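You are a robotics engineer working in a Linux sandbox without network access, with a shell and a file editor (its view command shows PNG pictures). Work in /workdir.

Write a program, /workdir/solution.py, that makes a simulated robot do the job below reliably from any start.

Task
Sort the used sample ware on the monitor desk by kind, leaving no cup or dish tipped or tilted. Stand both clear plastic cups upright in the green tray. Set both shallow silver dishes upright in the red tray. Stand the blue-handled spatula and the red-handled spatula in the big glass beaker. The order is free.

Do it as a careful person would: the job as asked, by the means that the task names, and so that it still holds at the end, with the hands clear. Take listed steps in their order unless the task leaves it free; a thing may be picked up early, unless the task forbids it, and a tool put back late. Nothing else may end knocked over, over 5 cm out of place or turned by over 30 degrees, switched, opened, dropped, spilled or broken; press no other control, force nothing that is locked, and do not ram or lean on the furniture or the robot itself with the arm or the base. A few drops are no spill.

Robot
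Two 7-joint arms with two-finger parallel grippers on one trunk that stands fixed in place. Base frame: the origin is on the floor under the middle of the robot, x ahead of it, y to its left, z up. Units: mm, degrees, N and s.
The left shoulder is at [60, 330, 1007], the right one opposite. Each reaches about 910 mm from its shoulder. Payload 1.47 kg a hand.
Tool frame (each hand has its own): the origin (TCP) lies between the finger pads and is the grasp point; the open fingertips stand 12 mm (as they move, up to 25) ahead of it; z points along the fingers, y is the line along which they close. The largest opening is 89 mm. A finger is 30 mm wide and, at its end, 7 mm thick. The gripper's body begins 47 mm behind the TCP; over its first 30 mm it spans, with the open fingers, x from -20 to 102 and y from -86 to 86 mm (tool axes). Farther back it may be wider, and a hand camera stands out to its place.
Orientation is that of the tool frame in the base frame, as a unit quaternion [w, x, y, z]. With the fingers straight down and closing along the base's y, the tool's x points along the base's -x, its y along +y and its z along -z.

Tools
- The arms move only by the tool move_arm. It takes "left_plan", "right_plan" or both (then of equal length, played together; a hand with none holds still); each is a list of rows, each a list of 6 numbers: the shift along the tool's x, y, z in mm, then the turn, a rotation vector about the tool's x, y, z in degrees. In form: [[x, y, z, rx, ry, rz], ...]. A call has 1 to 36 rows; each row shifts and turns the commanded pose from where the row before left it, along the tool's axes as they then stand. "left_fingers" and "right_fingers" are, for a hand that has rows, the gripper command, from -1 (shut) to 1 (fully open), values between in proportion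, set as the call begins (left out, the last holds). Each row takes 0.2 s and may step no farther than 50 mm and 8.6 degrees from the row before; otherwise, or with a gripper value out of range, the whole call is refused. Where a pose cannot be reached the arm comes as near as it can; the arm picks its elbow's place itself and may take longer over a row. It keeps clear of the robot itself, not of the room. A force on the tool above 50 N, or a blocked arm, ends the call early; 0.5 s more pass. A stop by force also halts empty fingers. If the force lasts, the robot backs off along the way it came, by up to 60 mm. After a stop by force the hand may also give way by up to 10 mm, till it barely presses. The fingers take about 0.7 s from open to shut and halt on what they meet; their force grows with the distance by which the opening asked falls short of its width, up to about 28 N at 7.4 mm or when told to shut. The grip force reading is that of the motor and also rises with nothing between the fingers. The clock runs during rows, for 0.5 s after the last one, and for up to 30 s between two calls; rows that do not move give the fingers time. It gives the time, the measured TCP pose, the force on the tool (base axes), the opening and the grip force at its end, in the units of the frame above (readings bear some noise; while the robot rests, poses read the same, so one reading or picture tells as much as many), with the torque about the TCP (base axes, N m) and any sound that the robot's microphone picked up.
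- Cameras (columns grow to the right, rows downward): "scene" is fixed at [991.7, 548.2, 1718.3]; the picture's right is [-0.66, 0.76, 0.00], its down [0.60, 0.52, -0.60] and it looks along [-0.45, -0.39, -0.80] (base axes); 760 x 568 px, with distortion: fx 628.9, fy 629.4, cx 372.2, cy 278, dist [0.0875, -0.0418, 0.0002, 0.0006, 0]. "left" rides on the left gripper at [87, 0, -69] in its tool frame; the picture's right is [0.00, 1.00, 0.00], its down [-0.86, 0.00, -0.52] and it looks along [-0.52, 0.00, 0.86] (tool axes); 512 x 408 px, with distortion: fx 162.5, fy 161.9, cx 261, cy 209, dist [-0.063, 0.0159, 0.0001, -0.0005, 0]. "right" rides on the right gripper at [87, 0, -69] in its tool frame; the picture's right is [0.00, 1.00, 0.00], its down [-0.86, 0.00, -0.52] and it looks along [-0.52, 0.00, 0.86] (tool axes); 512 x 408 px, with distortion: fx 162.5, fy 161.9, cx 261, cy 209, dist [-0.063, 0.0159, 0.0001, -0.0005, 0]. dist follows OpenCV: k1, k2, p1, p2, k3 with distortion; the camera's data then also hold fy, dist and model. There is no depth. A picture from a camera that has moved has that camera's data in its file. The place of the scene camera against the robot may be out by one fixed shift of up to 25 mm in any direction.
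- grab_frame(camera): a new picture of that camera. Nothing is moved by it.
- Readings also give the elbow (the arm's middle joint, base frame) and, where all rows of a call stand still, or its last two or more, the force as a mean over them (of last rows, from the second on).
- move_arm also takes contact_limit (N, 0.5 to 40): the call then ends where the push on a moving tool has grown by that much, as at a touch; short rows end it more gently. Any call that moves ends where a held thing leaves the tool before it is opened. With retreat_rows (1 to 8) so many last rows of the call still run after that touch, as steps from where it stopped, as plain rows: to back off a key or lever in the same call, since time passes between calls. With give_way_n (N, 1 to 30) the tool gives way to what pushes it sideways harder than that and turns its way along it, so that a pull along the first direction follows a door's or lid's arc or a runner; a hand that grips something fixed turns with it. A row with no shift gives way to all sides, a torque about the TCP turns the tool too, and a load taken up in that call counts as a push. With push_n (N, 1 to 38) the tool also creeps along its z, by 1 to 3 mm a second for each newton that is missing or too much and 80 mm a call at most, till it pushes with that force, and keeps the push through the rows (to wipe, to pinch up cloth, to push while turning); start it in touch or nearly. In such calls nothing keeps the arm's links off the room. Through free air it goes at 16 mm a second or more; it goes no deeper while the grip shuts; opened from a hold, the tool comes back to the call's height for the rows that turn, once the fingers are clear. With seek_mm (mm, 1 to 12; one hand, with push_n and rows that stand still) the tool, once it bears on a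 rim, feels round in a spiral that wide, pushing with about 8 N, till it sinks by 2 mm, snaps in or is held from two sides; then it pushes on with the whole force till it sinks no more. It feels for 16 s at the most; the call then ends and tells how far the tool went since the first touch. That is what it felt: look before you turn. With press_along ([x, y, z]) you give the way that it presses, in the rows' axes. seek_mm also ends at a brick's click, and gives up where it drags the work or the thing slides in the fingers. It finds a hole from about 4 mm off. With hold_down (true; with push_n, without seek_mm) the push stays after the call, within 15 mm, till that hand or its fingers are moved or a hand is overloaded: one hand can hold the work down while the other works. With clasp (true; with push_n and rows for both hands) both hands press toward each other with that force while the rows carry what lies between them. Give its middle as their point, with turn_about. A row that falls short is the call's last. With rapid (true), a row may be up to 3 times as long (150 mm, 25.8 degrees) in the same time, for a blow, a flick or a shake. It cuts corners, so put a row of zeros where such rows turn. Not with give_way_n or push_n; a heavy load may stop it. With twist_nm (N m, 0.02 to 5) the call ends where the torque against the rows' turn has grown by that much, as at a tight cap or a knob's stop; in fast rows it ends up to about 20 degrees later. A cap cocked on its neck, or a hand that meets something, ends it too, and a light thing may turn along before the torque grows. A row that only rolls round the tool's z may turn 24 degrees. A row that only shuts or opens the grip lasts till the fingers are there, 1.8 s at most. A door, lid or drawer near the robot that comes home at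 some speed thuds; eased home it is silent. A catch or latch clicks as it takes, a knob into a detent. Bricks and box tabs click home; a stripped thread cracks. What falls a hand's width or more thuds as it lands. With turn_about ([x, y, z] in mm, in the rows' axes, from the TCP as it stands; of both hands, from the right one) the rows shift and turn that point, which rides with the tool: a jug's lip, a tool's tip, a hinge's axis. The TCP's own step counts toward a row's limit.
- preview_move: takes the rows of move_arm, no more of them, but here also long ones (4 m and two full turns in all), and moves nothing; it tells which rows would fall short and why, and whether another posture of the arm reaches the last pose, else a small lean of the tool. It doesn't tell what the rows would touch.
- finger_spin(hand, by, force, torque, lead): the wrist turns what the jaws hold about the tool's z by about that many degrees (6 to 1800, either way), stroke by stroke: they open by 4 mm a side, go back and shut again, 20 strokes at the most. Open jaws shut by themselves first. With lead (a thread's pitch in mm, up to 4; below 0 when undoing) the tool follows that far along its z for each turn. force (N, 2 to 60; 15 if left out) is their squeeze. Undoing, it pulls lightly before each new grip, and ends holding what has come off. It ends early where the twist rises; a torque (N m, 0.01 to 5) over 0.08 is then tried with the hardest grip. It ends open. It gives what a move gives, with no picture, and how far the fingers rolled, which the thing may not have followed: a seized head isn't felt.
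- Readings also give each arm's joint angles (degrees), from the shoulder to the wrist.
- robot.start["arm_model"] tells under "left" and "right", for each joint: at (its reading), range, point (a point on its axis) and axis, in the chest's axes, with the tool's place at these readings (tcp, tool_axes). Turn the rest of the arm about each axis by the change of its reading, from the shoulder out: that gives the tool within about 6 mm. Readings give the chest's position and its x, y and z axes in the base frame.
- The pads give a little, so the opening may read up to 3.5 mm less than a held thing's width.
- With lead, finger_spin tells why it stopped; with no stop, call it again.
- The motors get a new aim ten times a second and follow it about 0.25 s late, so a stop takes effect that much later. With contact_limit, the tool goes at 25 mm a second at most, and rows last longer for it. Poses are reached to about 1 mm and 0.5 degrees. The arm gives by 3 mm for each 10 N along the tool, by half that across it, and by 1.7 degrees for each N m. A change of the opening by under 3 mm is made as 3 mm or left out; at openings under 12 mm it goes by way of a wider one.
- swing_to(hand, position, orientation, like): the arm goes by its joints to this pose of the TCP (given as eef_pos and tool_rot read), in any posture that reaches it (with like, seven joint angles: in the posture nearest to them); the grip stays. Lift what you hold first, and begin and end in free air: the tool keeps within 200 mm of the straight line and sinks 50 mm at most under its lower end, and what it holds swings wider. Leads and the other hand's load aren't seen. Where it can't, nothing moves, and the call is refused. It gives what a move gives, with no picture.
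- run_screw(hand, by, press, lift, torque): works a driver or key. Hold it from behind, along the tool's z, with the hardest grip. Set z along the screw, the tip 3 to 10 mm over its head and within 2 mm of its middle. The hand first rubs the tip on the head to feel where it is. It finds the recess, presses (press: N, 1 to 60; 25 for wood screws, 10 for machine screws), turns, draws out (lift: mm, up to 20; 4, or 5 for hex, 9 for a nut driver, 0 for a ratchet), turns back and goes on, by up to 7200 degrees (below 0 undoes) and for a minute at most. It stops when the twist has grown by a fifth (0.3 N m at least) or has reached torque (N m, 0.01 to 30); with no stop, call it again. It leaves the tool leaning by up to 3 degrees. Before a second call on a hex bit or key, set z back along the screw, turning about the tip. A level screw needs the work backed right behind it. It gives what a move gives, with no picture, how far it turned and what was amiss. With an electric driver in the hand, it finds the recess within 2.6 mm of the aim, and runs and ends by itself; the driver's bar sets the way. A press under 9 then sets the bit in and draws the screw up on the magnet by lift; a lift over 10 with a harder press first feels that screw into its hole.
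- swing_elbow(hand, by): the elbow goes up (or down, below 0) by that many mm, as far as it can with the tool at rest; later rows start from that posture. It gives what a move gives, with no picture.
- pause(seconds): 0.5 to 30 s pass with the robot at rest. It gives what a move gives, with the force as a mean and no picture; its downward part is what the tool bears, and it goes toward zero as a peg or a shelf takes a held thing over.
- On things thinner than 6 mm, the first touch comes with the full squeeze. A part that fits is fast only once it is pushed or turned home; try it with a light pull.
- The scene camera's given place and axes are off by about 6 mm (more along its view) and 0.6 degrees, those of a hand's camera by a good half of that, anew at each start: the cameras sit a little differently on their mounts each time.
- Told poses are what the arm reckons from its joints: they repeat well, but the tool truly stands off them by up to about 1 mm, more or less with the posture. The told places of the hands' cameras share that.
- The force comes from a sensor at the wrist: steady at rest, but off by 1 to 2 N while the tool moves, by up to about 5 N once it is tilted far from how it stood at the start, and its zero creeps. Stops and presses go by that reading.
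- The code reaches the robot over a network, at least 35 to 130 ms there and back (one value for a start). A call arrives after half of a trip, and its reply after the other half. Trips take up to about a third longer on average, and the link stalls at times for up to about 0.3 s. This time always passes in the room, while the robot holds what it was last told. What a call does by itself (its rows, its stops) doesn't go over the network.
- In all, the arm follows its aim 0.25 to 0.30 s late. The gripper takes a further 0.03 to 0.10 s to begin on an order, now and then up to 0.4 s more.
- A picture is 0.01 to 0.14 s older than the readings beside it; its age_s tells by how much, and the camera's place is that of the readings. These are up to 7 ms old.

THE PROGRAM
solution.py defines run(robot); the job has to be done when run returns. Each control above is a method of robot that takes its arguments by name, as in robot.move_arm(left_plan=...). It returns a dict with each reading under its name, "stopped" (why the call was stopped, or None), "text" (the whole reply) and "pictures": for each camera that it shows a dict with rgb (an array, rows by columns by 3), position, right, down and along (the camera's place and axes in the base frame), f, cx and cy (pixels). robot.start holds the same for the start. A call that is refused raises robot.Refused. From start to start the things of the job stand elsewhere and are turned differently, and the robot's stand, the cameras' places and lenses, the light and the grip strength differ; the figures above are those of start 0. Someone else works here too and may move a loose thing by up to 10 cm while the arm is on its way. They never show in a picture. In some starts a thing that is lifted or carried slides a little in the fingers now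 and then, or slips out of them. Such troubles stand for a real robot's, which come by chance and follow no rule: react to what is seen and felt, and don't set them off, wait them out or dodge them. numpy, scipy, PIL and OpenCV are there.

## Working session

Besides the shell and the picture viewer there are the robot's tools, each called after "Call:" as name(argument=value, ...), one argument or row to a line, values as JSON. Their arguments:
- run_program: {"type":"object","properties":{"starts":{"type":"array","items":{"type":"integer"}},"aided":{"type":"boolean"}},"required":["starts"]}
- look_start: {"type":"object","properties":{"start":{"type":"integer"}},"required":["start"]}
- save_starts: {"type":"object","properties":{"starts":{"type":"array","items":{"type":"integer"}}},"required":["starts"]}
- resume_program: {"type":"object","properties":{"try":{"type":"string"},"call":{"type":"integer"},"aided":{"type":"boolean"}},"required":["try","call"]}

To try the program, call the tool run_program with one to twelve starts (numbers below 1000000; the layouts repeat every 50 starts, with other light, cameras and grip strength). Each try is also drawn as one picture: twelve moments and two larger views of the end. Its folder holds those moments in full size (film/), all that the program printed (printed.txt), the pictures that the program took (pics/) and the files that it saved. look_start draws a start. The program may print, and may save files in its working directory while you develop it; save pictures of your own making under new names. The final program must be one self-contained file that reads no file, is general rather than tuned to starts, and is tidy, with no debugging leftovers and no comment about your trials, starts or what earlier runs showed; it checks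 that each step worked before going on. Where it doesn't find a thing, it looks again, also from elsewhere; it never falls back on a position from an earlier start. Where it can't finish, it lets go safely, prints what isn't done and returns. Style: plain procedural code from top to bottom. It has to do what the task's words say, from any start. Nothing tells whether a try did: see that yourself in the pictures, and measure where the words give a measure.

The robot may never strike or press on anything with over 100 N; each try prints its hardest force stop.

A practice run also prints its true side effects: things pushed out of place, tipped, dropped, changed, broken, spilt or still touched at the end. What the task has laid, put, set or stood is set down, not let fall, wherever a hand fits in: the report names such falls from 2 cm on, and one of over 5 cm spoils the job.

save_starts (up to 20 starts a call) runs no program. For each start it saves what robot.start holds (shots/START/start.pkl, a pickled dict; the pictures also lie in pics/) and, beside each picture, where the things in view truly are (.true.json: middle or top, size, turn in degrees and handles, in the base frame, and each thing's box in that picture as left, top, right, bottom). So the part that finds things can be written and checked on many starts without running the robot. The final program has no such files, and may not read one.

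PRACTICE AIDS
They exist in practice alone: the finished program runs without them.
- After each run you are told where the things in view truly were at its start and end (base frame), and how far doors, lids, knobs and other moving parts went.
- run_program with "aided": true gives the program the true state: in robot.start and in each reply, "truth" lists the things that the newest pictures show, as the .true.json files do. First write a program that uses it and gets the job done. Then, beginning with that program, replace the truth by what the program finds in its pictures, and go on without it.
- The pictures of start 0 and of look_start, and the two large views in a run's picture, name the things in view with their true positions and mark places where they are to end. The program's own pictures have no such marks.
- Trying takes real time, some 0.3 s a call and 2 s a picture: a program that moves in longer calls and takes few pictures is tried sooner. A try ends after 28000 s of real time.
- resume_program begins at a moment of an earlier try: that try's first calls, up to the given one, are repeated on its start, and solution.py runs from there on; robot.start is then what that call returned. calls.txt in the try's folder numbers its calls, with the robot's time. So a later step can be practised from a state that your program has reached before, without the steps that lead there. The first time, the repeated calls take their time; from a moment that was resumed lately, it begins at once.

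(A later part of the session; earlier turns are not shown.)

View /tmp/m4.png

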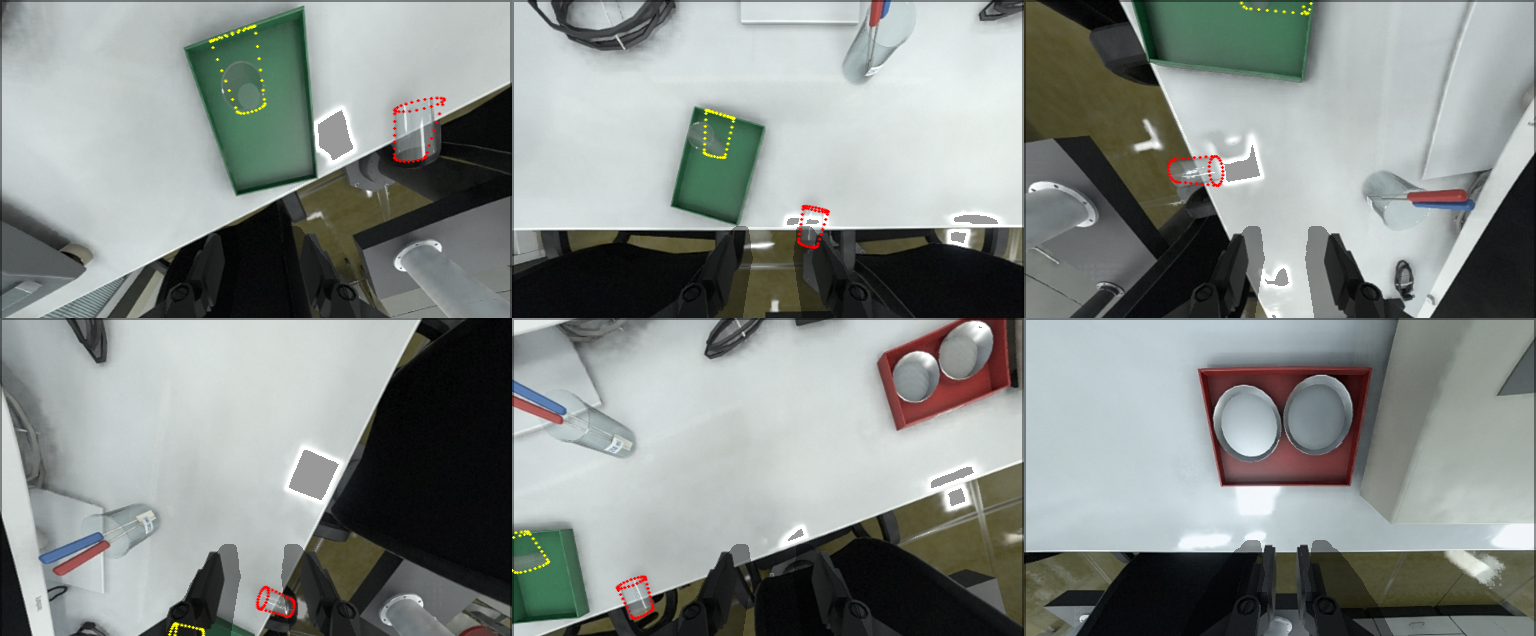

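View /tmp/c1.png

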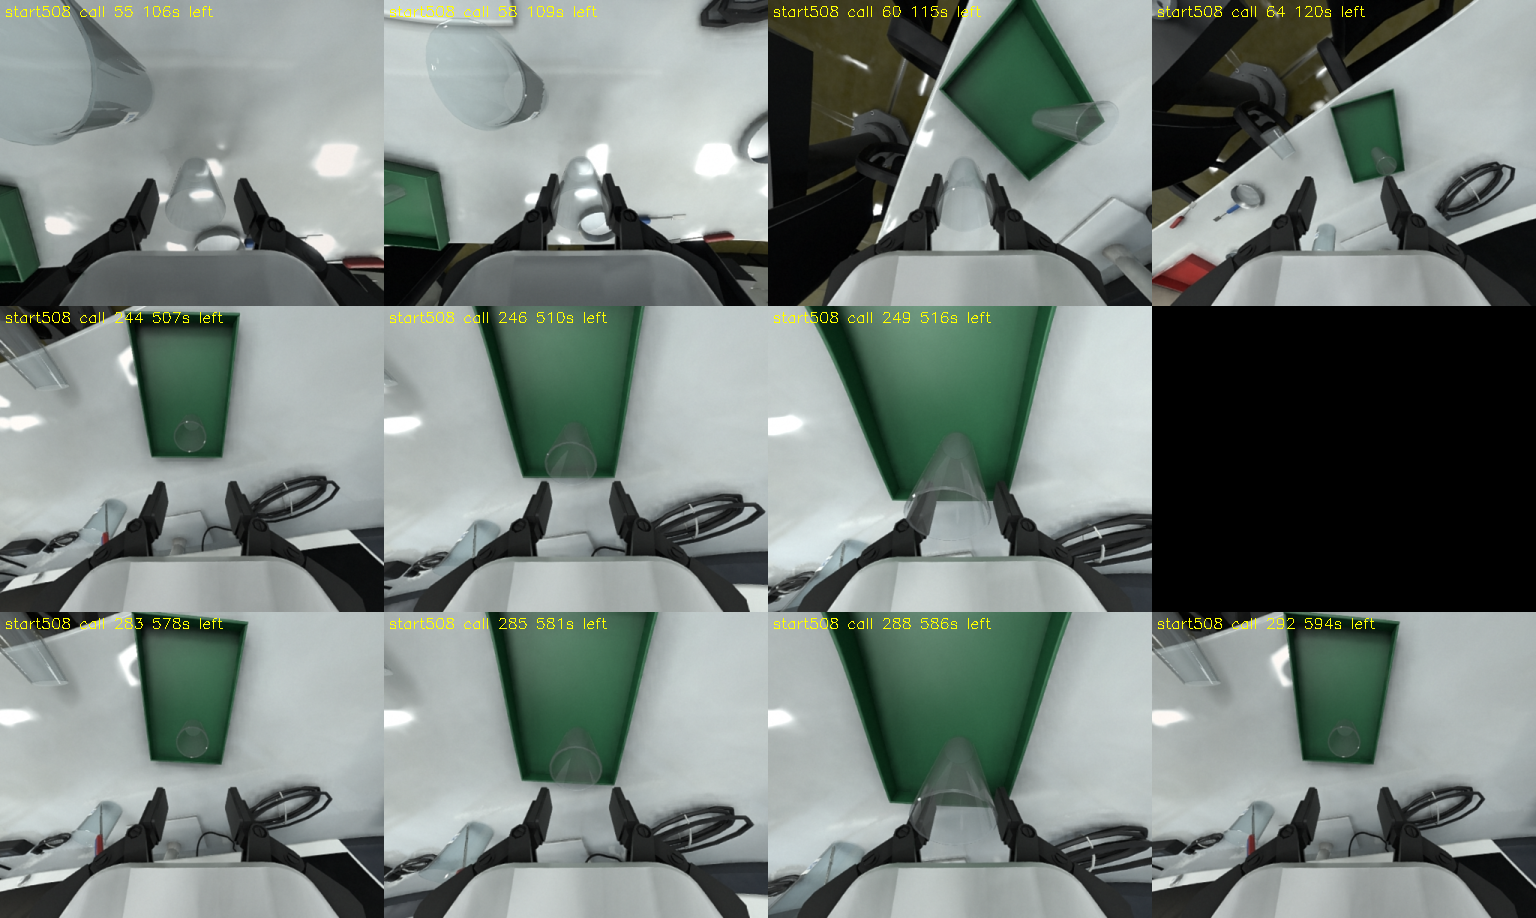

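```bash
cd /workdir; md5sum solution.py dev/solution_032_final.py; wc -l solution.py; ls dev/src; cat dev/build.sh; cat /tmp/v7.py
```

```text
ba551d06d032ab8becc9554e18cab701  solution.py
ba551d06d032ab8becc9554e18cab701  dev/solution_032_final.py
1218 solution.py
hooks.py
p1_head.py
p2_vision.py
p3_plan.py
p4_act.py
stage.py
truthlook.py
#!/bin/bash
# build.sh truth|dev|final
cd /workdir/dev/src
PT=$(sed -n '/^def poses_from_truth/,$p' ../layouts.py)
case $1 in
 truth) (cat p1_head.py p3_plan.py truthlook.py p4_act.py; echo "$PT"; cat hooks.py) > /workdir/solution.py;;
 dev) (cat p1_head.py p2_vision.py p3_plan.py p4_act.py; echo "$PT"; cat hooks.py) > /workdir/solution.py;;
 stage) (cat p1_head.py p2_vision.py p3_plan.py p4_act.py; echo "$PT"; cat hooks.py stage.py) > /workdir/solution.py;;
 final) cat p1_head.py p2_vision.py p3_plan.py p4_act.py > /workdir/solution.py;;
esac
python -m py_compile /workdir/solution.py && wc -l /workdir/solution.py; rm -rf /workdir/__pycache__
import sys;sys.path.insert(0,'/workdir/dev')
from vt import *
P=loadfinal('032_start508',40);cell=newcell();V=[view(cell,p) for p in P[:8]]
m.find_room(cell,V);m.find_things(cell,V,'coarse',m.SEEN);m.calibrate(cell,V);m.find_things(cell,V,'fine',m.SEEN)
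tall,short=cell.things[3:5];tall.pose=m.shift([608,547,788]);short.pose=None
pickle.dump((cell.room,cell.mounts,[t.pose for t in cell.things]),open('/tmp/c508.pkl','wb'))
flat=m.stances(short)[-1]
for lo,hi in ((65,90),(135,165),(251,279),(293,321)):
    Q=[p for p in P if lo<=p['call']<=hi];V=[view(cell,p) for p in Q]
    ps=(m.shift(m.grid(np.arange(440,480,4),np.arange(345,380,4),[785]))[:,None]@flat).reshape(-1,4,4);r=m.score(V,short,ps,'coarse')
    q,f=m.home_in(V,short,ps[r.argmax()],'fine');print(lo,len(V),'true coarse %.2f fine %.2f'%(r.max(),f),m.middle(short,q),q[:3,2],[round(float(m.score([v],short,q[None])[0]),2) for v in V])
    g,f=m.search(cell,V,short,np.array([470,450,0]),np.array([680,640,0]));print('   tray phantom %.2f'%f,m.middle(short,g),m.lean_of(g),[round(float(m.score([v],short,g[None])[0]),2) for v in V],flush=True)
    if lo==251: mont([draw(V[i],[(short,q,(0,0,255)),(short,g,(0,255,255))],1)[:318] for i in range(6)],'/tmp/m4.png',3)
```

```bash
cd /workdir; cat dev/src/p2_vision.py
```

```text
# ---------------------------------------------------------------- matching models to pictures

def pixels(view, points):
    """Picture columns and rows of points, and the points in the camera's frame."""
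    seen = (points - view.camera[:3, 3]).astype(np.float32) @ view.camera[:3, :3].astype(np.float32)
    depth = np.maximum(seen[..., 2], 1)
    x, y = seen[..., 0] / depth, seen[..., 1] / depth
    square = np.minimum(x * x + y * y, 9)
    bend = 1 + square * (view.k1 + square * view.k2)
    return x * bend * view.fx + view.cx, y * bend * view.fy + view.cy, seen


def packed(image):
    """An image as a compact map: its part above the gripper's body, in whole numbers."""
    return np.int16(np.rint(image[:BODY_ROW] * MAP_UNIT))


def lookup(image, columns, rows):
    """Values of a map between its pixels; zero outside it."""
    return cv2.remap(image, columns, rows, cv2.INTER_LINEAR) / np.float32(MAP_UNIT)


def edge_field(rgb):
    """Edges as doubled directions, scaled so that faint ones count nearly as much as strong ones."""
    grey = np.log(cv2.GaussianBlur(rgb @ np.float32([0.3, 0.5, 0.2]), (0, 0), 0.8) + 25)
    tint = np.log(cv2.GaussianBlur(rgb, (0, 0), 1.2) + 25)
    field, energy = 0, 0
    for layer in (grey, 0.6 * (tint[..., 0] - tint[..., 1]), 0.4 * (tint[..., 2] - tint[..., 1])):
        slope = cv2.Scharr(layer, cv2.CV_32F, 1, 0) + 1j * cv2.Scharr(layer, cv2.CV_32F, 0, 1)
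        field, energy = field + slope * slope, energy + np.abs(slope) ** 2
    grain = np.median(energy[grey > np.percentile(grey, 65)])
    field = field / (0.5 * energy + cv2.GaussianBlur(energy, (0, 0), 2.0) + 5 * grain + 1e-3)
    return np.dstack([field.real, field.imag]).astype(np.float32)


def colour_maps(rgb):
    """How surely each pixel is red, green or blue. The gripper's grey body gives the white point."""
    white = np.median(rgb[355:400, 200:320], axis=(0, 1)) + 5
    balanced = cv2.GaussianBlur(rgb, (0, 0), 0.8) * (white.mean() / white)
    maps = {}
    for i, (name, (low, high)) in enumerate(COLOURS.items()):
        lead = (balanced[..., i] - np.delete(balanced, i, 2).max(2)) / (balanced.max(2) + 25)
        maps[name] = packed(np.clip((lead - low) / (high - low), 0, 1))
    return maps


def blot_out(view, points):
    """Mark the part of the picture that these points span as hidden."""
    columns, rows, _ = pixels(view, points)
    hull = cv2.convexHull(np.c_[columns, rows].clip(-2000, 2000).round().astype(np.int32))
    cv2.fillConvexPoly(view.open, hull, 0)
    cv2.polylines(view.open, [hull], True, 0, 5)


def take_view(cell, hand):
    """A picture from the hand's camera, prepared for matching."""
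    picture = cell.robot.grab_frame(camera=hand)["pictures"][hand]
    rgb = picture["rgb"].astype(np.float32)
    told = shift(picture["position"])
    told[:3, :3] = np.transpose([picture["right"], picture["down"], picture["along"]])
    view = SimpleNamespace(hand=hand, told=told, camera=told @ cell.mounts[hand], colours=colour_maps(rgb),
                           fx=float(picture["f"]), fy=float(picture["fy"]), cx=float(picture["cx"]),
                           cy=float(picture["cy"]), k1=float(picture["dist"][0]), k2=float(picture["dist"][1]))
    view.open = packed(1 - cv2.erode(np.float32(rgb.min(2) > 243), np.ones((7, 7))))
    view.open[:2] = view.open[:, :2] = view.open[:, -2:] = 0
    spheres = hand_spheres(cell.reading[hand + "_finger_gap"])
    for x, y, z, radius in spheres[spheres[:, 3] < 10]:
        corners = [x, y, z] + radius * grid([-1, 1], [-1, 1], [-1, 1])
        blot_out(view, carried(tool_pose(cell, hand), np.r_[corners, corners + [0, np.sign(y) * 4, -14]]))
    fine = edge_field(rgb)
    view.edges = {"fine": packed(fine), "coarse": packed(1.6 * cv2.GaussianBlur(fine, (0, 0), 1.8))}
    return view


def outline(kind, eyes):
    """Points, directions and weights of the edges that a thing shows to eyes given in its frame."""
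    if kind == "room":
        return *line_points(LANDMARKS), np.ones((len(eyes), 8 * len(LANDMARKS)))
    if kind == "tray":
        corners = np.array([[1, 1], [1, -1], [-1, -1], [-1, 1], [1, 1]]) * TRAY_HALF
        points, directions = line_points([[(*a, z), (*b, z)] for z in (TRAY_HEIGHT, 1)
                                          for a, b in zip(corners, corners[1:])])
        outward = np.cross(Z, directions)
        facing = eyes @ outward.T > (points * outward).sum(1)
        return points, directions, np.where(points[:, 2] > 1, np.where(facing, 0.3, 1), facing)
    parts = []
    bearing, off_axis = np.arctan2(eyes[:, 1:2], eyes[:, :1]), norm(eyes[:, :2] + 1e-6, axis=1)[:, None]
    for (z0, z1, r0, r1), (top_near, top_far, foot_near, foot_far, flank) in zip(CONES[kind], EDGES[kind]):
        slope = (r1 - r0) / (z1 - z0)
        front = np.arccos(np.clip((r0 + slope * (eyes[:, 2:] - z0)) / off_axis, -1, 1))
        ring = np.linspace(-np.pi, np.pi, 2 * int(3 + r1 / 3), endpoint=False)
        for z, radius, near, far in ((z1, r1, top_near, top_far), (z0, r0, foot_near, foot_far)):
            if near + far > 0:
                x, y = np.cos(bearing + ring), np.sin(bearing + ring)
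                parts.append((radius * x, radius * y, z, -y, x, 0, np.where(np.abs(ring) < front, near, far)))
        if flank > 0:
            share = np.tile(np.arange(0.5, 7) / 7, 2)
            angle = bearing + front * np.repeat([1, -1], 7)
            x, y, radius = np.cos(angle), np.sin(angle), r0 + share * (r1 - r0)
            parts.append((radius * x, radius * y, z0 + share * (z1 - z0), slope * x, slope * y, 1,
                          flank * np.sin(front)))
    if kind == "spatula":
        across, x, y = np.linspace(-5, 5, 5), -np.sin(bearing), np.cos(bearing)
        parts += [(across * x, across * y, z, x, y, 0, 0.6) for z in CONES[kind][0][:2]]
    table = np.concatenate([np.stack(np.broadcast_arrays(*part), -1) for part in parts], 1)
    return table[..., :3], table[..., 3:6], table[..., 6]


def paint_points(kind):
    """Points that bear a thing's colour, and points just beside it that do not."""
    if kind == "tray":
        rim = line_points([[(-90, y, 20), (90, y, 20)] for y in (-62, 62)]
                          + [[(x, -60, 20), (x, 60, 20)] for x in (-92, 92)])[0]
        return rim, rim * [1.4, 1.6, 0]
    handle = grid([0], [0], np.linspace(90, 145, 6))
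    return handle, np.r_[handle[1::2] + 17 * Y, handle[1::2] - 17 * Y, [[0, 0, 72], [0, 0, 165]]]


def evidence(view, thing, poses, level):
    """For each pose: how well the visible part of the thing fits the picture, and its share."""
    eyes = ((view.camera[:3, 3] - poses[:, None, :3, 3]) @ poses[:, :3, :3])[:, 0]
    points, directions, weights = outline(thing.kind, eyes)
    columns, rows, seen = pixels(view, carried(poses, points))
    along_edge = directions @ (np.swapaxes(poses[:, :3, :3], 1, 2) @ view.camera[:3, :3])
    slant = along_edge[..., :2] * seen[..., 2:] - seen[..., :2] * along_edge[..., 2:]
    x, y, field = slant[..., 0], slant[..., 1], lookup(view.edges[level], columns, rows)
    agreement = (field[..., 0] * (y * y - x * x) - field[..., 1] * 2 * x * y) / (x * x + y * y + 1e-6)
    visible = weights * lookup(view.open, columns, rows)
    fit = (agreement * visible).sum(1) / (visible.sum(1) + 1e-6)
    share = visible.sum(1) / weights.sum(1)
    if thing.colour:
        means, other_handle = [], view.colours["red" if thing.colour == "blue" else "blue"]
        for points, hides in zip(paint_points(thing.kind), (1, 0)):
            columns, rows, _ = pixels(view, carried(poses, points))
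            visible = lookup(view.open, columns, rows) * (1 - hides * lookup(other_handle, columns, rows))
            painted = lookup(view.colours[thing.colour], columns, rows) * visible
            means.append(painted.sum(1) / (visible.sum(1) + 0.5))
            share = np.minimum(share, 1.5 * visible.mean(1))
        fit = 0.7 * fit + 0.7 * (means[0] - means[1]) - 0.27
    return fit, share


def middle(thing, poses):
    """Where the middle of the thing, or of a spatula's handle, lies in these poses."""
    height = np.mean(CONES[thing.kind][-1][:2]) if thing.kind in CONES else 0
    return poses[..., :3, 3] + poses[..., :3, 2] * height


def score(views, thing, poses, level="fine"):
    """How well each pose fits the views together. Near views count most; unseen poses score nothing."""
    total, weight = np.zeros(len(poses)), np.full(len(poses), 0.12)
    centres = middle(thing, poses)
    for view in views:
        seen = (centres - view.camera[:3, 3]) @ view.camera[:3, :3]
        reach = norm(seen, axis=1)
        within = np.flatnonzero((reach < 650) & (seen[:, 2] > 0.25 * reach) | (thing.kind == "room"))
        for first in range(0, len(within), 1000):
            some = within[first:first + 1000]
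            fit, share = evidence(view, thing, poses[some], level)
            trust = share ** 2 * (1 if thing.kind == "room" else np.minimum(1, (330 / reach[some]) ** 2))
            total[some] += trust * fit
            weight[some] += trust
    return total / weight


def polish(rate, pose, pivot, freedoms, sizes, reluctance=0.0):
    """Climb to the best-rated pose near this one, by shifts (X, Y, Z) and turns about the pivot frame."""
    steps = np.stack(np.meshgrid(*[[0, -1, 1]] * len(freedoms)), -1).reshape(-1, len(freedoms))
    best = np.zeros(len(freedoms))
    for size in sizes:
        for _ in range(3):
            amounts = best + size * steps
            change = amounts @ freedoms
            poses = pivot @ shift(change[:, :3]) @ turn(change[:, 3:], 1.0) @ inv(pivot) @ pose
            ratings = rate(poses)
            choice = np.argmax(ratings - reluctance * norm(amounts, axis=1))
            best = amounts[choice]
            if choice == 0:
                break
    return poses[choice], ratings[choice]


def refit(views, thing, pose, sizes=(2, 1, 0.4), level="fine"):
    """Polish the pose of a thing that rests on the desk, in a tray or in the beaker."""
    freedoms = np.eye(6)[[0, 1, 5] if thing.kind == "tray" or lean_of(pose) > 5 else [0, 1]]
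    return polish(lambda poses: score(views, thing, poses, level), pose, shift(middle(thing, pose)),
                  freedoms * [1, 1, 1, 1, 1, 0.7], sizes, 0.002)


def home_in(views, thing, pose, level):
    """Refit from a rough pose, down to the given level of detail."""
    pose, rating = refit(views, thing, pose, (3, 1.5), "coarse")
    return refit(views, thing, pose) if level == "fine" else (pose, rating)


def confirm(views, thing):
    """Refit the thing where it was last seen. One that lies is also tried end for end."""
    centre = shift(middle(thing, thing.pose))
    poses = centre @ turn(Z, [0, 180] if lean_of(thing.pose) > 60 else [0]) @ inv(centre) @ thing.pose
    return max((refit(views, thing, pose) for pose in poses), key=lambda match: match[1])


def settle(views, thing):
    """The thing's pose with height and tilt set free, if that fits clearly better and has it lying on something."""
    pose, pivot = thing.pose, thing.pose @ along(Z, np.mean(CONES[thing.kind][-1][:2]))
    for level, sizes in (("coarse", (6, 3)), ("fine", (2, 1, 0.5))):
        pose, rating = polish(lambda poses: score(views, thing, poses, level), pose, pivot,
                              np.eye(6)[:5], sizes, 0.002)
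    lowest = carried(pose, skin_points(thing.kind))[:, 2].min()
    clearly_better = rating > max(SEEN, score(views, thing, thing.pose[None])[0] + 0.12)
    propped = norm((pose - thing.pose)[:3, 2]) > 0.09 or lowest > DESK + 14
    return pose if clearly_better and propped and DESK - 5 < lowest < DESK + 25 else thing.pose


def over_tray(tray, points, margin=0.0):
    """Which points lie over the tray, or within a margin round it."""
    return (np.abs(carried(inv(tray.pose), points)[:, :2]) < TRAY_HALF + margin).all(1)


def stances(thing):
    """The ways in which a thing may rest over the origin. A cup whose stance is known keeps it."""
    if thing.kind == "tray":
        return [turn(Z, np.arange(0, 180, 10))]
    if thing.kind == "spatula":
        return [turn(Z, np.arange(0, 360, 10)) @ along(Z, 6) @ turn(Y, 90) @ along(Z, -117)]
    _, height, r0, r1 = CONES[thing.kind][0]
    tipped = along(Z, (r0 + r1) / 2) @ turn(Y, 90 - np.degrees((r1 - r0) / height)) @ along(Z, -height / 2)
    ways = [np.eye(4)[None]] + [turn(Z, np.arange(0, 360, 10)) @ tipped] * ("cup" in thing.kind)
    return ways if thing.pose is None else [ways[-1 if lean_of(thing.pose) > 60 else 0]]


def resting_spots(cell, views, thing, low, high):
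    """Points of the desk and of the trays' floors, within a rectangle, at which the thing might rest."""
    nearest = min(view.camera[2, 3] for view in views) - DESK
    step = np.clip(max(nearest / 45, (high - low)[1] / 250), 3.5, 6) * (2 if thing.kind == "tray" else 1)
    spots = grid(np.arange(low[0], high[0], step), np.arange(low[1], high[1], step), [DESK])
    spots = spots[off_furniture(cell, spots) > 0]
    for other in cell.things:
        if thing.kind == "tray" or other is thing or other.pose is None:
            continue
        if other.kind == "tray" and other.colour == thing.colour:
            spots = spots[~over_tray(other, spots, 12)]
        elif other.kind == "tray":
            spots[over_tray(other, spots), 2] += FLOOR["tray"]
        elif not thing.colour and not other.colour:
            spots = spots[norm((spots - middle(other, other.pose))[:, :2], axis=1) > 15 + CONES[other.kind][0][2]]
    if thing.colour is None or len(spots) == 0:
        return spots
    probes = spots[:, None] + 6 * Z + grid([-1, 0, 1], [-1, 0, 1], [0]) * (55 if thing.kind == "tray" else 2)
    painted = sum(lookup(view.colours[thing.colour], *pixels(view, probes)[:2]).mean(1) for view in views)
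    return spots[painted > 0.2]


def candidates(cell, views, thing, low, high):
    """Arrays of poses in which the thing might be: in the beaker, resting within a rectangle, or propped on a tray."""
    if thing.kind == "spatula" and thing.home.pose is not None:
        feet = grid(np.arange(-31, 30, 8), np.arange(-24, 25, 8), [7])
        feet = feet[norm(feet, axis=1) < 34]
        hinges = np.cross(Z, 26 * X - feet)
        spans = norm(hinges, axis=1)
        on_rim = shift(feet) @ turn(hinges, np.degrees(np.arctan2(spans, 85)) / spans)
        yield (thing.home.pose @ turn(Z, np.arange(0, 360, 6))[:, None] @ on_rim).reshape(-1, 4, 4)
    spots = resting_spots(cell, views, thing, low, high)
    for stance in stances(thing):
        yield (np.float32(shift(spots))[:, None] @ np.float32(stance)).reshape(-1, 4, 4)
    if "cup" in thing.kind and thing.pose is None and thing.home.pose is not None:
        walls = spots[distance_to(thing.home, spots + 5 * Z) < 1.5]
        leans = np.arange(36, 76, 6)
        on_wall = along(X, -20 * np.tan(np.radians(leans + 3))) @ turn(Y, leans) @ along(X, -CONES[thing.kind][0][2])
        yield (shift(walls)[:, None, None] @ turn(Z, np.arange(0, 360, 12))[:, None] @ on_wall).reshape(-1, 4, 4)


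def search(cell, views, thing, low, high, level="fine"):
    """The best pose of the thing within a rectangle of the desk, and its score."""
    found = [(None, 0.0)]
    for poses in candidates(cell, views, thing, low, high):
        if len(poses) == 0:
            continue
        ratings = score(views, thing, poses, "coarse")
        places = np.c_[middle(thing, poses), 25 * poses[:, :3, 2]]
        found += [home_in(views, thing, np.float64(poses[i]), level)
                  for i in best_apart(places, ratings - 0.5 * ratings.max(), 15, 4 + len(views))]
        found.sort(key=lambda match: -match[1])
        if found[0][1] > SURE:
            break
    return found[0]


def calibrate(cell, views):
    """Correct each camera's place on its hand, and the things' poses, till the views agree."""
    known = [thing for thing in cell.things if thing.pose is not None]
    for level, size in (("coarse", 2), ("coarse", 1), ("fine", 1), ("fine", 0.5), ("fine", 0.5)):
        for hand in SIDE:
            own = [view for view in views if view.hand == hand]

            def rate(mounts):
                return sum((score([view], thing, view.camera @ inv(view.told @ mounts) @ thing.pose, level)
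                            for view in own for thing in known), np.zeros(len(mounts)))

            cell.mounts[hand] = polish(rate, cell.mounts[hand], np.eye(4), np.eye(6)[:3], (size, size / 2))[0]
            for view in own:
                view.camera = view.told @ cell.mounts[hand]
        for thing in known:
            thing.pose = refit(views, thing, thing.pose, (size, size / 2), level)[0]


def find_room(cell, views):
    """Find how the desk and its furniture are shifted against the robot."""
    room = SimpleNamespace(kind="room", colour=None)
    poses = shift(grid(np.arange(-120, 121, 4), np.arange(-200, 201, 4), [0]))
    cell.room = poses[score(views, room, poses, "coarse").argmax(), :3, 3]


def tell_cups_apart(cell, views, level):
    """Exchange the two cups if they fit each other's places better than their own."""
    cups = [thing for thing in cell.things if "cup" in thing.kind]
    kept, exchanged = ([(None, 0.0) if place.pose is None else home_in(views, cup, place.pose, level)
                        for cup, place in zip(cups, places)] for places in (cups, cups[::-1]))
    if exchanged[0][1] + exchanged[1][1] > kept[0][1] + kept[1][1] + 0.05:
        for cup, (pose, _) in zip(cups, exchanged):
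            cup.pose = pose


def find_things(cell, views, level, least):
    """Confirm each thing where it was last seen, or else search the whole desk for it."""
    for thing in cell.things:
        if thing.pose is not None:
            pose, rating = confirm(views, thing)
            if rating < SURE:
                centre = middle(thing, pose)
                pose, rating = max((pose, rating), search(cell, views, thing, centre - 40, centre + 40),
                                   key=lambda match: match[1])
            thing.pose = pose if rating > (least if thing.in_doubt else FAINT) else None
    for thing in cell.things:
        if thing.pose is None:
            pose, rating = search(cell, views, thing, cell.room + WORK_AREA[0], cell.room + WORK_AREA[1], level)
            thing.pose = pose if rating > least else None
    tell_cups_apart(cell, views, level)
    for thing in cell.things:
        if thing.pose is not None and thing.home is not None and level == "fine":
            thing.pose = settle(views, thing)
        thing.views, thing.in_doubt = views, level == "coarse"


def track(cell, view, thing):
    """Update a thing from a new view: refine its pose, follow it if it was moved, or doubt it."""
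    centre = middle(thing, thing.pose)
    distance = norm(centre - view.camera[:3, 3])
    if distance > 380 or evidence(view, thing, thing.pose[None], "fine")[1] < 0.5:
        return
    pose, rating = refit([view], thing, thing.pose)
    if rating < SURE or thing.in_doubt:
        reach = 125 if rating < 0.3 or thing.kind == "tray" else 35
        moved, better = search(cell, [view], thing, centre - reach, centre + reach)
        if better > MOVED[thing.kind] and (thing.in_doubt or better > rating + 0.12):
            pose, rating = moved, better
    thing.in_doubt = rating < (SEEN if thing.in_doubt else GONE)
    if rating > SEEN:
        gain = rating - score([view], thing, thing.pose[None])[0]
        if not thing.views or apart(pose, thing.pose) > 4 + distance / 45 and gain > 0.15:
            thing.pose, thing.views = pose, []
        thing.views = thing.views[-9:] + [view]
        thing.pose = confirm(thing.views, thing)[0]


def track_held(view, thing, tool):
    """Note where the held thing has clearly slid between the fingers, and hide it from the view."""
    thing.pose, pads = tool @ inv(thing.grasp), tool @ along(Z, 17)
    if thing.kind == "spatula":
        slides, turns = grid(np.arange(-6, 7, 2), np.arange(-3, 4), [-3, 0, 3]), np.arange(-40, 41, 2)
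        poses = pads @ shift(slides) @ turn(Y, turns[:, None]) @ inv(pads) @ thing.pose
        ratings = np.array([score([view], thing, some) for some in poses]) - 0.008 * norm(slides[:, ::2], axis=1)
        pose = pads @ turn(Y, turns[ratings.max(1).argmax()]) @ inv(pads) @ thing.pose
        slid = ratings.max() > max(0.45, ratings[np.abs(turns) <= 4].max() + 0.06)
    else:
        freedoms, least = ([0, 2, 4, 3], 7) if thing.kind == "dish" else ([0, 2, 4], 16)
        pose, rating = polish(lambda poses: score([view], thing, poses), thing.pose, pads,
                              np.eye(6)[freedoms], (4, 2, 1), 0.012)
        slid = rating > max(SURE, score([view], thing, thing.pose[None])[0] + 0.2) and apart(pose, thing.pose) > least
    if slid:
        thing.pose, thing.grasp = pose, inv(pose) @ tool
    blot_out(view, carried(thing.pose, skin_points(thing.kind)))


def look(cell, hand, held=None):
    """Take a picture and bring all that it shows up to date."""
    view = take_view(cell, hand)
    if held is not None:
        track_held(view, held, tool_pose(cell, hand))
    for thing in cell.things:
        if thing is not held and thing.pose is not None:
            track(cell, view, thing)


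def close_ups(cell, hand):
    """Postures from which the hand's camera looks down into the trays and the beaker on its side."""
    arm, postures = cell.arms[hand], []
    for thing in cell.things:
        if thing.home is None and thing.pose is not None and arm.side * thing.pose[1, 3] > 0:
            tools = facing_down(thing.pose[:3, 3] + 200 * Z, np.arange(-90, 91, 30), 0) @ along(X, -80)
            joints, cost = follow(cell, hand, posture(arm, tools), tools[:, None], 89, None)
            postures += [joints[cost.argmin()]] * bool(cost.min() < 2)
    return postures


def survey(cell):
    """Look over the whole desk with both hands, and again from elsewhere if a thing is missing."""
    views = []
    for viewpoints, least in zip(VIEWPOINTS, (SEEN, FAINT)):
        for hand, arm in cell.arms.items():
            tools = [facing_down([x, arm.side * y, z], arm.side * heading, tilt)
                     for x, y, z, heading, tilt in viewpoints]
            for joints in close_ups(cell, hand) + list(posture(arm, np.array(tools))):
                bring(cell, hand, joints)
                views.append(take_view(cell, hand))
        if all(thing.pose is None for thing in cell.things):
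            find_room(cell, views)
            find_things(cell, views, "coarse", least)
            calibrate(cell, views)
        find_things(cell, views, "fine", least)
        if all(thing.pose is not None for thing in cell.things):
            return
```

```bash
cd /workdir; cat dev/src/p1_head.py
```

```text
"""Sort the sample ware: cups into the green tray, dishes into the red tray, spatulas into the beaker.

Things are found by matching their outlines and colours to the hand cameras' pictures. Every grasp,
carry and set-down is chosen against a model of the desk, and looked at again before and after.
Units are mm and degrees. A pose is a 4 x 4 matrix; most functions take whole arrays of them.
"""
from types import SimpleNamespace

import cv2
import numpy as np
from numpy.linalg import inv, norm
from scipy.spatial.distance import cdist
from scipy.spatial.transform import Rotation

X, Y, Z = np.eye(3)
DOWN = np.diag([1.0, -1.0, -1.0, 1.0])
SIDE = {"left": 1, "right": -1}
DESK = 785.0
DESK_EDGE = 441.0

# Round things are stacks of cones along their z axis: (from z, to z, radius there, radius there).
CONES = {
    "short cup": [(0, 72, 19.2, 24)],
    "tall cup": [(0, 85, 16, 20)],
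    "dish": [(0, 15, 39, 44)],
    "beaker": [(0, 92, 31.5, 36)],
    "spatula": [(0, 28, 6.5, 6.5), (28, 85, 1.6, 1.6), (85, 150, 6.6, 6.6)],
}
# How much each cone's edges count in a picture: near and far half of its top, of its foot, its flanks.
EDGES = {
    "short cup": [(0.5, 1, 0.8, 0, 1)],
    "tall cup": [(0.5, 1, 0.8, 0, 1)],
    "dish": [(1, 1, 0, 0.7, 0)],
    "beaker": [(0.5, 1, 0.8, 0, 1)],
    "spatula": [(0, 0, 0, 0, 0.4), (0, 0, 0, 0, 0.5), (0.4, 0.4, 0.4, 0.4, 1)],
}
TRAY_HALF = np.array([98.5, 68.5])
TRAY_HEIGHT = 22.0
FLOOR = {"tray": 3.0, "beaker": 6.0}

# Name, kind, colour and where it belongs.
THINGS = [
    ("green tray", "tray", "green", None),
    ("red tray", "tray", "red", None),
    ("beaker", "beaker", None, None),
    ("tall cup", "tall cup", None, "green tray"),
    ("short cup", "short cup", None, "green tray"),
    ("first dish", "dish", None, "red tray"),
    ("second dish", "dish", None, "red tray"),
    ("red spatula", "spatula", "red", "beaker"),
    ("blue spatula", "spatula", "blue", "beaker"),
]

# Finger gaps: to come in with, to ask for, the least and most that mean "held", and to let go with.
GAPS = {
    "short cup": (78, 40, 41, 52, 68),
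    "tall cup": (70, 32, 33, 44, 60),
    "dish": (22, 0, 1.8, 11, 15),
    "spatula": (36, 0, 8, 19, 30),
}

# A held thing may have slid between the fingers: how much earlier and later than reckoned it may touch down.
TOUCH_RANGE = {"short cup": (42, 28), "tall cup": (42, 28), "dish": (7, 6), "spatula": (13, 8)}

# Boxes round the furniture (low corner, high corner), before the room's shift against the robot.
FURNITURE = [
    [[820, -15, 885], [1100, 785, 1400]],      # monitor
    [[835, -400, 700], [1100, 800, 825]],      # its foot and the cables
    [[555, -1000, 700], [1100, -482, 920]],    # base of the melt flow tester
    [[660, -1000, 700], [1100, -580, 1500]],   # its tower
    [[145, -270, 0], [258, 175, 1030]],        # top of the chair's back
    [[145, -290, 0], [310, 195, 900]],         # its lower part
    [[150, 590, 0], [345, 1100, 1055]],        # second chair
]

# The chair's back stands close to the shoulders. Its rim is a tube through these points, and an upper
# arm is a chain of spheres (toward the other arm, toward the elbow). Their radii add up to RIM_DISTANCE.
CHAIR_RIM = [(241, -251, 940), (214, -231, 998), (181, -159, 1010), (163, -60, 1010),
             (166, 41, 1010), (187, 116, 998), (212, 140, 940)]
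UPPER_ARM = np.array([(0, 0), (45, 0), (88, 0), (86, 55), (82, 110), (40, 110), (0, 110), (0, 180), (0, 250)])
RIM_DISTANCE = 74.0
# The first joint is kept turned inward this far, which keeps the shoulder's housing off the chair.
LEAST_INWARD = 22.0

# Edges of the furniture by which that shift is found: desk, monitor foot, screen and tester.
LANDMARKS = [
    [(441, -500, 785), (441, 50, 785)], [(441, 50, 785), (441, 600, 785)],
    [(849, 290, 792), (849, 480, 792)], [(852, 270, 790), (920, 270, 790)], [(852, 500, 790), (920, 500, 790)],
    [(600, -491, 797), (780, -491, 797)],
]

# Lead of a colour over the other two at which a pixel begins to count, and counts fully.
COLOURS = {"red": (0.10, 0.25), "green": (0.04, 0.10), "blue": (0.08, 0.20)}
# The picture row from which the gripper's body hides the desk, and the whole number that stands for 1 in a map.
BODY_ROW = 318
MAP_UNIT = 10000

# Scores: below GONE a thing is not there, above SEEN it is, above SURE no better place is sought.
# FAINT will do after a second survey. One view alone has to score MOVED to show a thing at a new place.
GONE, FAINT, SEEN, SURE = 0.2, 0.27, 0.36, 0.5
MOVED = {"tray": 0.42, "spatula": 0.42, "beaker": 0.38, "dish": 0.45, "tall cup": 0.5, "short cup": 0.5}
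WORK_AREA = np.array([[435, -560, 0], [850, 740, 0]])

# Where the left hand looks from (x, y, z, heading, tilt), mirrored for the right; then where it looks again.
VIEWPOINTS = [
    [(470, 440, 1020, 0, 25), (600, 330, 1000, 80, 0), (560, 170, 1000, -70, 10), (480, 40, 1020, -20, 25)],
    [(520, 480, 1000, 30, 10), (600, 300, 990, -20, 10), (500, 200, 990, 20, 0), (600, 20, 1000, -50, 10)],
]

# Grasps across a lying thing: turn from its axis, slant, cost. Turned by 180, the camera sees its lower end.
LYING_GRASPS = [(180, 30, 0), (180, 45, 0.3), (180, 15, 0.6), (180, 0, 1.5), (180, -20, 2),
                (0, -20, 12), (0, 0, 12.5), (0, 20, 13)]
# To fetch a lying thing from close beside another: a narrower gap, and how far the hand may lean sideways.
TIGHT_GRASPS = {"short cup": (61, 20), "tall cup": (53, 20), "spatula": (24, 12)}
# A thing that is laid down to be taken anew is easy to stand up if its axis points this way.
EASY_AXIS = {"spatula": -X, "short cup": Y - X / 4, "tall cup": Y - X / 4}

HOVER = 110.0
CARRY_HEIGHTS = (48.0, 70.0, 120.0, 170.0)
# Sideways bows of a route: how far, and how late along it.
BOWS = [(0, 1)] + [(side * far, late) for side in (1, -1) for far, late in ((60, 1), (130, 1), (90, 0.6), (90, 2.5))]
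OVER_BEAKER = 115.0
SPATULA_LEANS = (5.0, 12.0, 19.0)
MOST_TRIES = 8


# ---------------------------------------------------------------- poses and the arms' joints

def shift(offset):
    """Poses that move by the given offsets."""
    offset = np.asarray(offset, float)
    pose = np.tile(np.eye(4), offset.shape[:-1] + (1, 1))
    pose[..., :3, 3] = offset
    return pose


def turn(axis, degrees):
    """Poses that turn about an axis through the origin."""
    vector = np.asarray(degrees, float)[..., None] * axis
    pose = shift(np.zeros_like(vector))
    matrix = Rotation.from_rotvec(vector.reshape(-1, 3), degrees=True).as_matrix()
    pose[..., :3, :3] = matrix.reshape(vector.shape + (3,))
    return pose


def along(axis, distances):
    """Poses that move along an axis."""
    return shift(np.asarray(distances, float)[..., None] * axis)


def carried(pose, points):
    """Where the poses put the points."""
    return points @ np.swapaxes(pose[..., :3, :3], -1, -2) + pose[..., None, :3, 3]


def lean_of(pose):
    """Angle between a pose's z axis and the vertical."""
    return np.degrees(np.arccos(np.clip(pose[..., 2, 2], -1, 1)))


def grid(xs, ys, zs):
    """All points with these coordinates."""
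    return np.stack(np.meshgrid(xs, ys, zs, indexing="ij"), -1).reshape(-1, 3).astype(float)


def line_points(ends):
    """Points and directions along straight lines, given by their two ends."""
    ends = np.array(ends, float)
    share = (np.arange(8)[:, None] + 0.5) / 8
    points = ends[:, :1] + share * (ends[:, 1:] - ends[:, :1])
    return points.reshape(-1, 3), np.repeat(ends[:, 1] - ends[:, 0], 8, 0)


def best_apart(points, merit, spacing, count):
    """Indices of the few points of highest positive merit that keep a spacing from each other."""
    chosen = []
    while len(chosen) < count and merit.max() > 0:
        chosen.append(merit.argmax())
        merit = np.where(norm(points - points[chosen[-1]], axis=1) < spacing, 0, merit)
    return chosen


def facing_down(position, heading, tilt):
    """Tool pose with the fingers down; camera and tilt point toward the heading."""
    return shift(position) @ turn(Z, heading) @ turn(Y, -tilt) @ DOWN


def read_arm(start, hand):
    """The arm's joint axes and tool in the base frame, at the joint angles `at`."""
    model = {key: np.array(value, float) for key, value in start["arm_model"][hand].items()}
    chest = np.array(start["chest position"], float)
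    tool = shift(chest + model["tcp"])
    tool[:3, :3] = model["tool_axes"].T
    return SimpleNamespace(side=SIDE[hand], at=model["at"], limits=model["range"].T, tool=tool,
                           points=chest + model["point"],
                           axes=model["axis"] / norm(model["axis"], axis=1, keepdims=True))


def forward(arm, joints):
    """Tool poses for rows of joint angles, with a point on and the direction of each joint's axis."""
    chain = shift(np.zeros((len(joints), 3)))
    points, axes = [], []
    for point, axis, angle in zip(arm.points, arm.axes, (joints - arm.at).T):
        points.append(chain[:, :3, :3] @ point + chain[:, :3, 3])
        axes.append(chain[:, :3, :3] @ axis)
        chain = chain @ (shift(point) @ turn(axis, angle) @ shift(-point))
    return chain @ arm.tool, np.stack(points, 1), np.stack(axes, 1)


def solve(arm, tools, joints, rounds, elbow_pull=0.0):
    """Joint angles for the tool poses by least motion from `joints`, and the miss that is left."""
    for _ in range(rounds):
        now, points, axes = forward(arm, joints)
        miss = np.c_[(tools - now)[:, :3, 3] / 300,
                     np.cross(now[:, :3, :3], tools[:, :3, :3], axis=1).sum(2) / 2]
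        effect = np.concatenate([np.cross(axes, now[:, None, :3, 3] - points) / 300, axes], 2)
        inward = np.maximum(joints[:, 2:3], LEAST_INWARD - joints[:, :1])
        pull = elbow_pull * np.radians(inward) * (np.arange(7) == 0)
        wanted = miss[..., None] - effect.transpose(0, 2, 1) @ pull[..., None]
        weights = np.linalg.solve(effect.transpose(0, 2, 1) @ effect + 1e-3 * np.eye(6), wanted)
        step = pull + (effect @ weights)[..., 0]
        step /= np.maximum(1, np.abs(step).max(1, keepdims=True) / 0.4)
        joints = np.clip(joints + np.degrees(step), *arm.limits)
    return joints, norm((tools - now)[:, :3] * [300, 300, 300, 1], axis=(1, 2))


def posture(arm, tools):
    """Elbow-up joint angles for the tool poses."""
    reach = tools[:, :3, 3] - arm.points[0]
    bearing = np.degrees(np.arctan2(reach[:, 1], reach[:, 0]))
    heading = np.degrees(np.arctan2(tools[:, 1, 0], tools[:, 0, 0]))
    joints = np.tile([0.0, 0, 0, 100, 0, 80, 0], (len(tools), 1))
    joints[:, 0] = np.maximum(-arm.side * bearing, LEAST_INWARD)
    joints[:, 2] = -arm.side * bearing - joints[:, 0]
    joints[:, 6] = arm.side * ((heading - bearing + 180) % 360 - 180)
    return solve(arm, tools, solve(arm, tools, joints, 16, 0.6)[0], 4)[0]
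```

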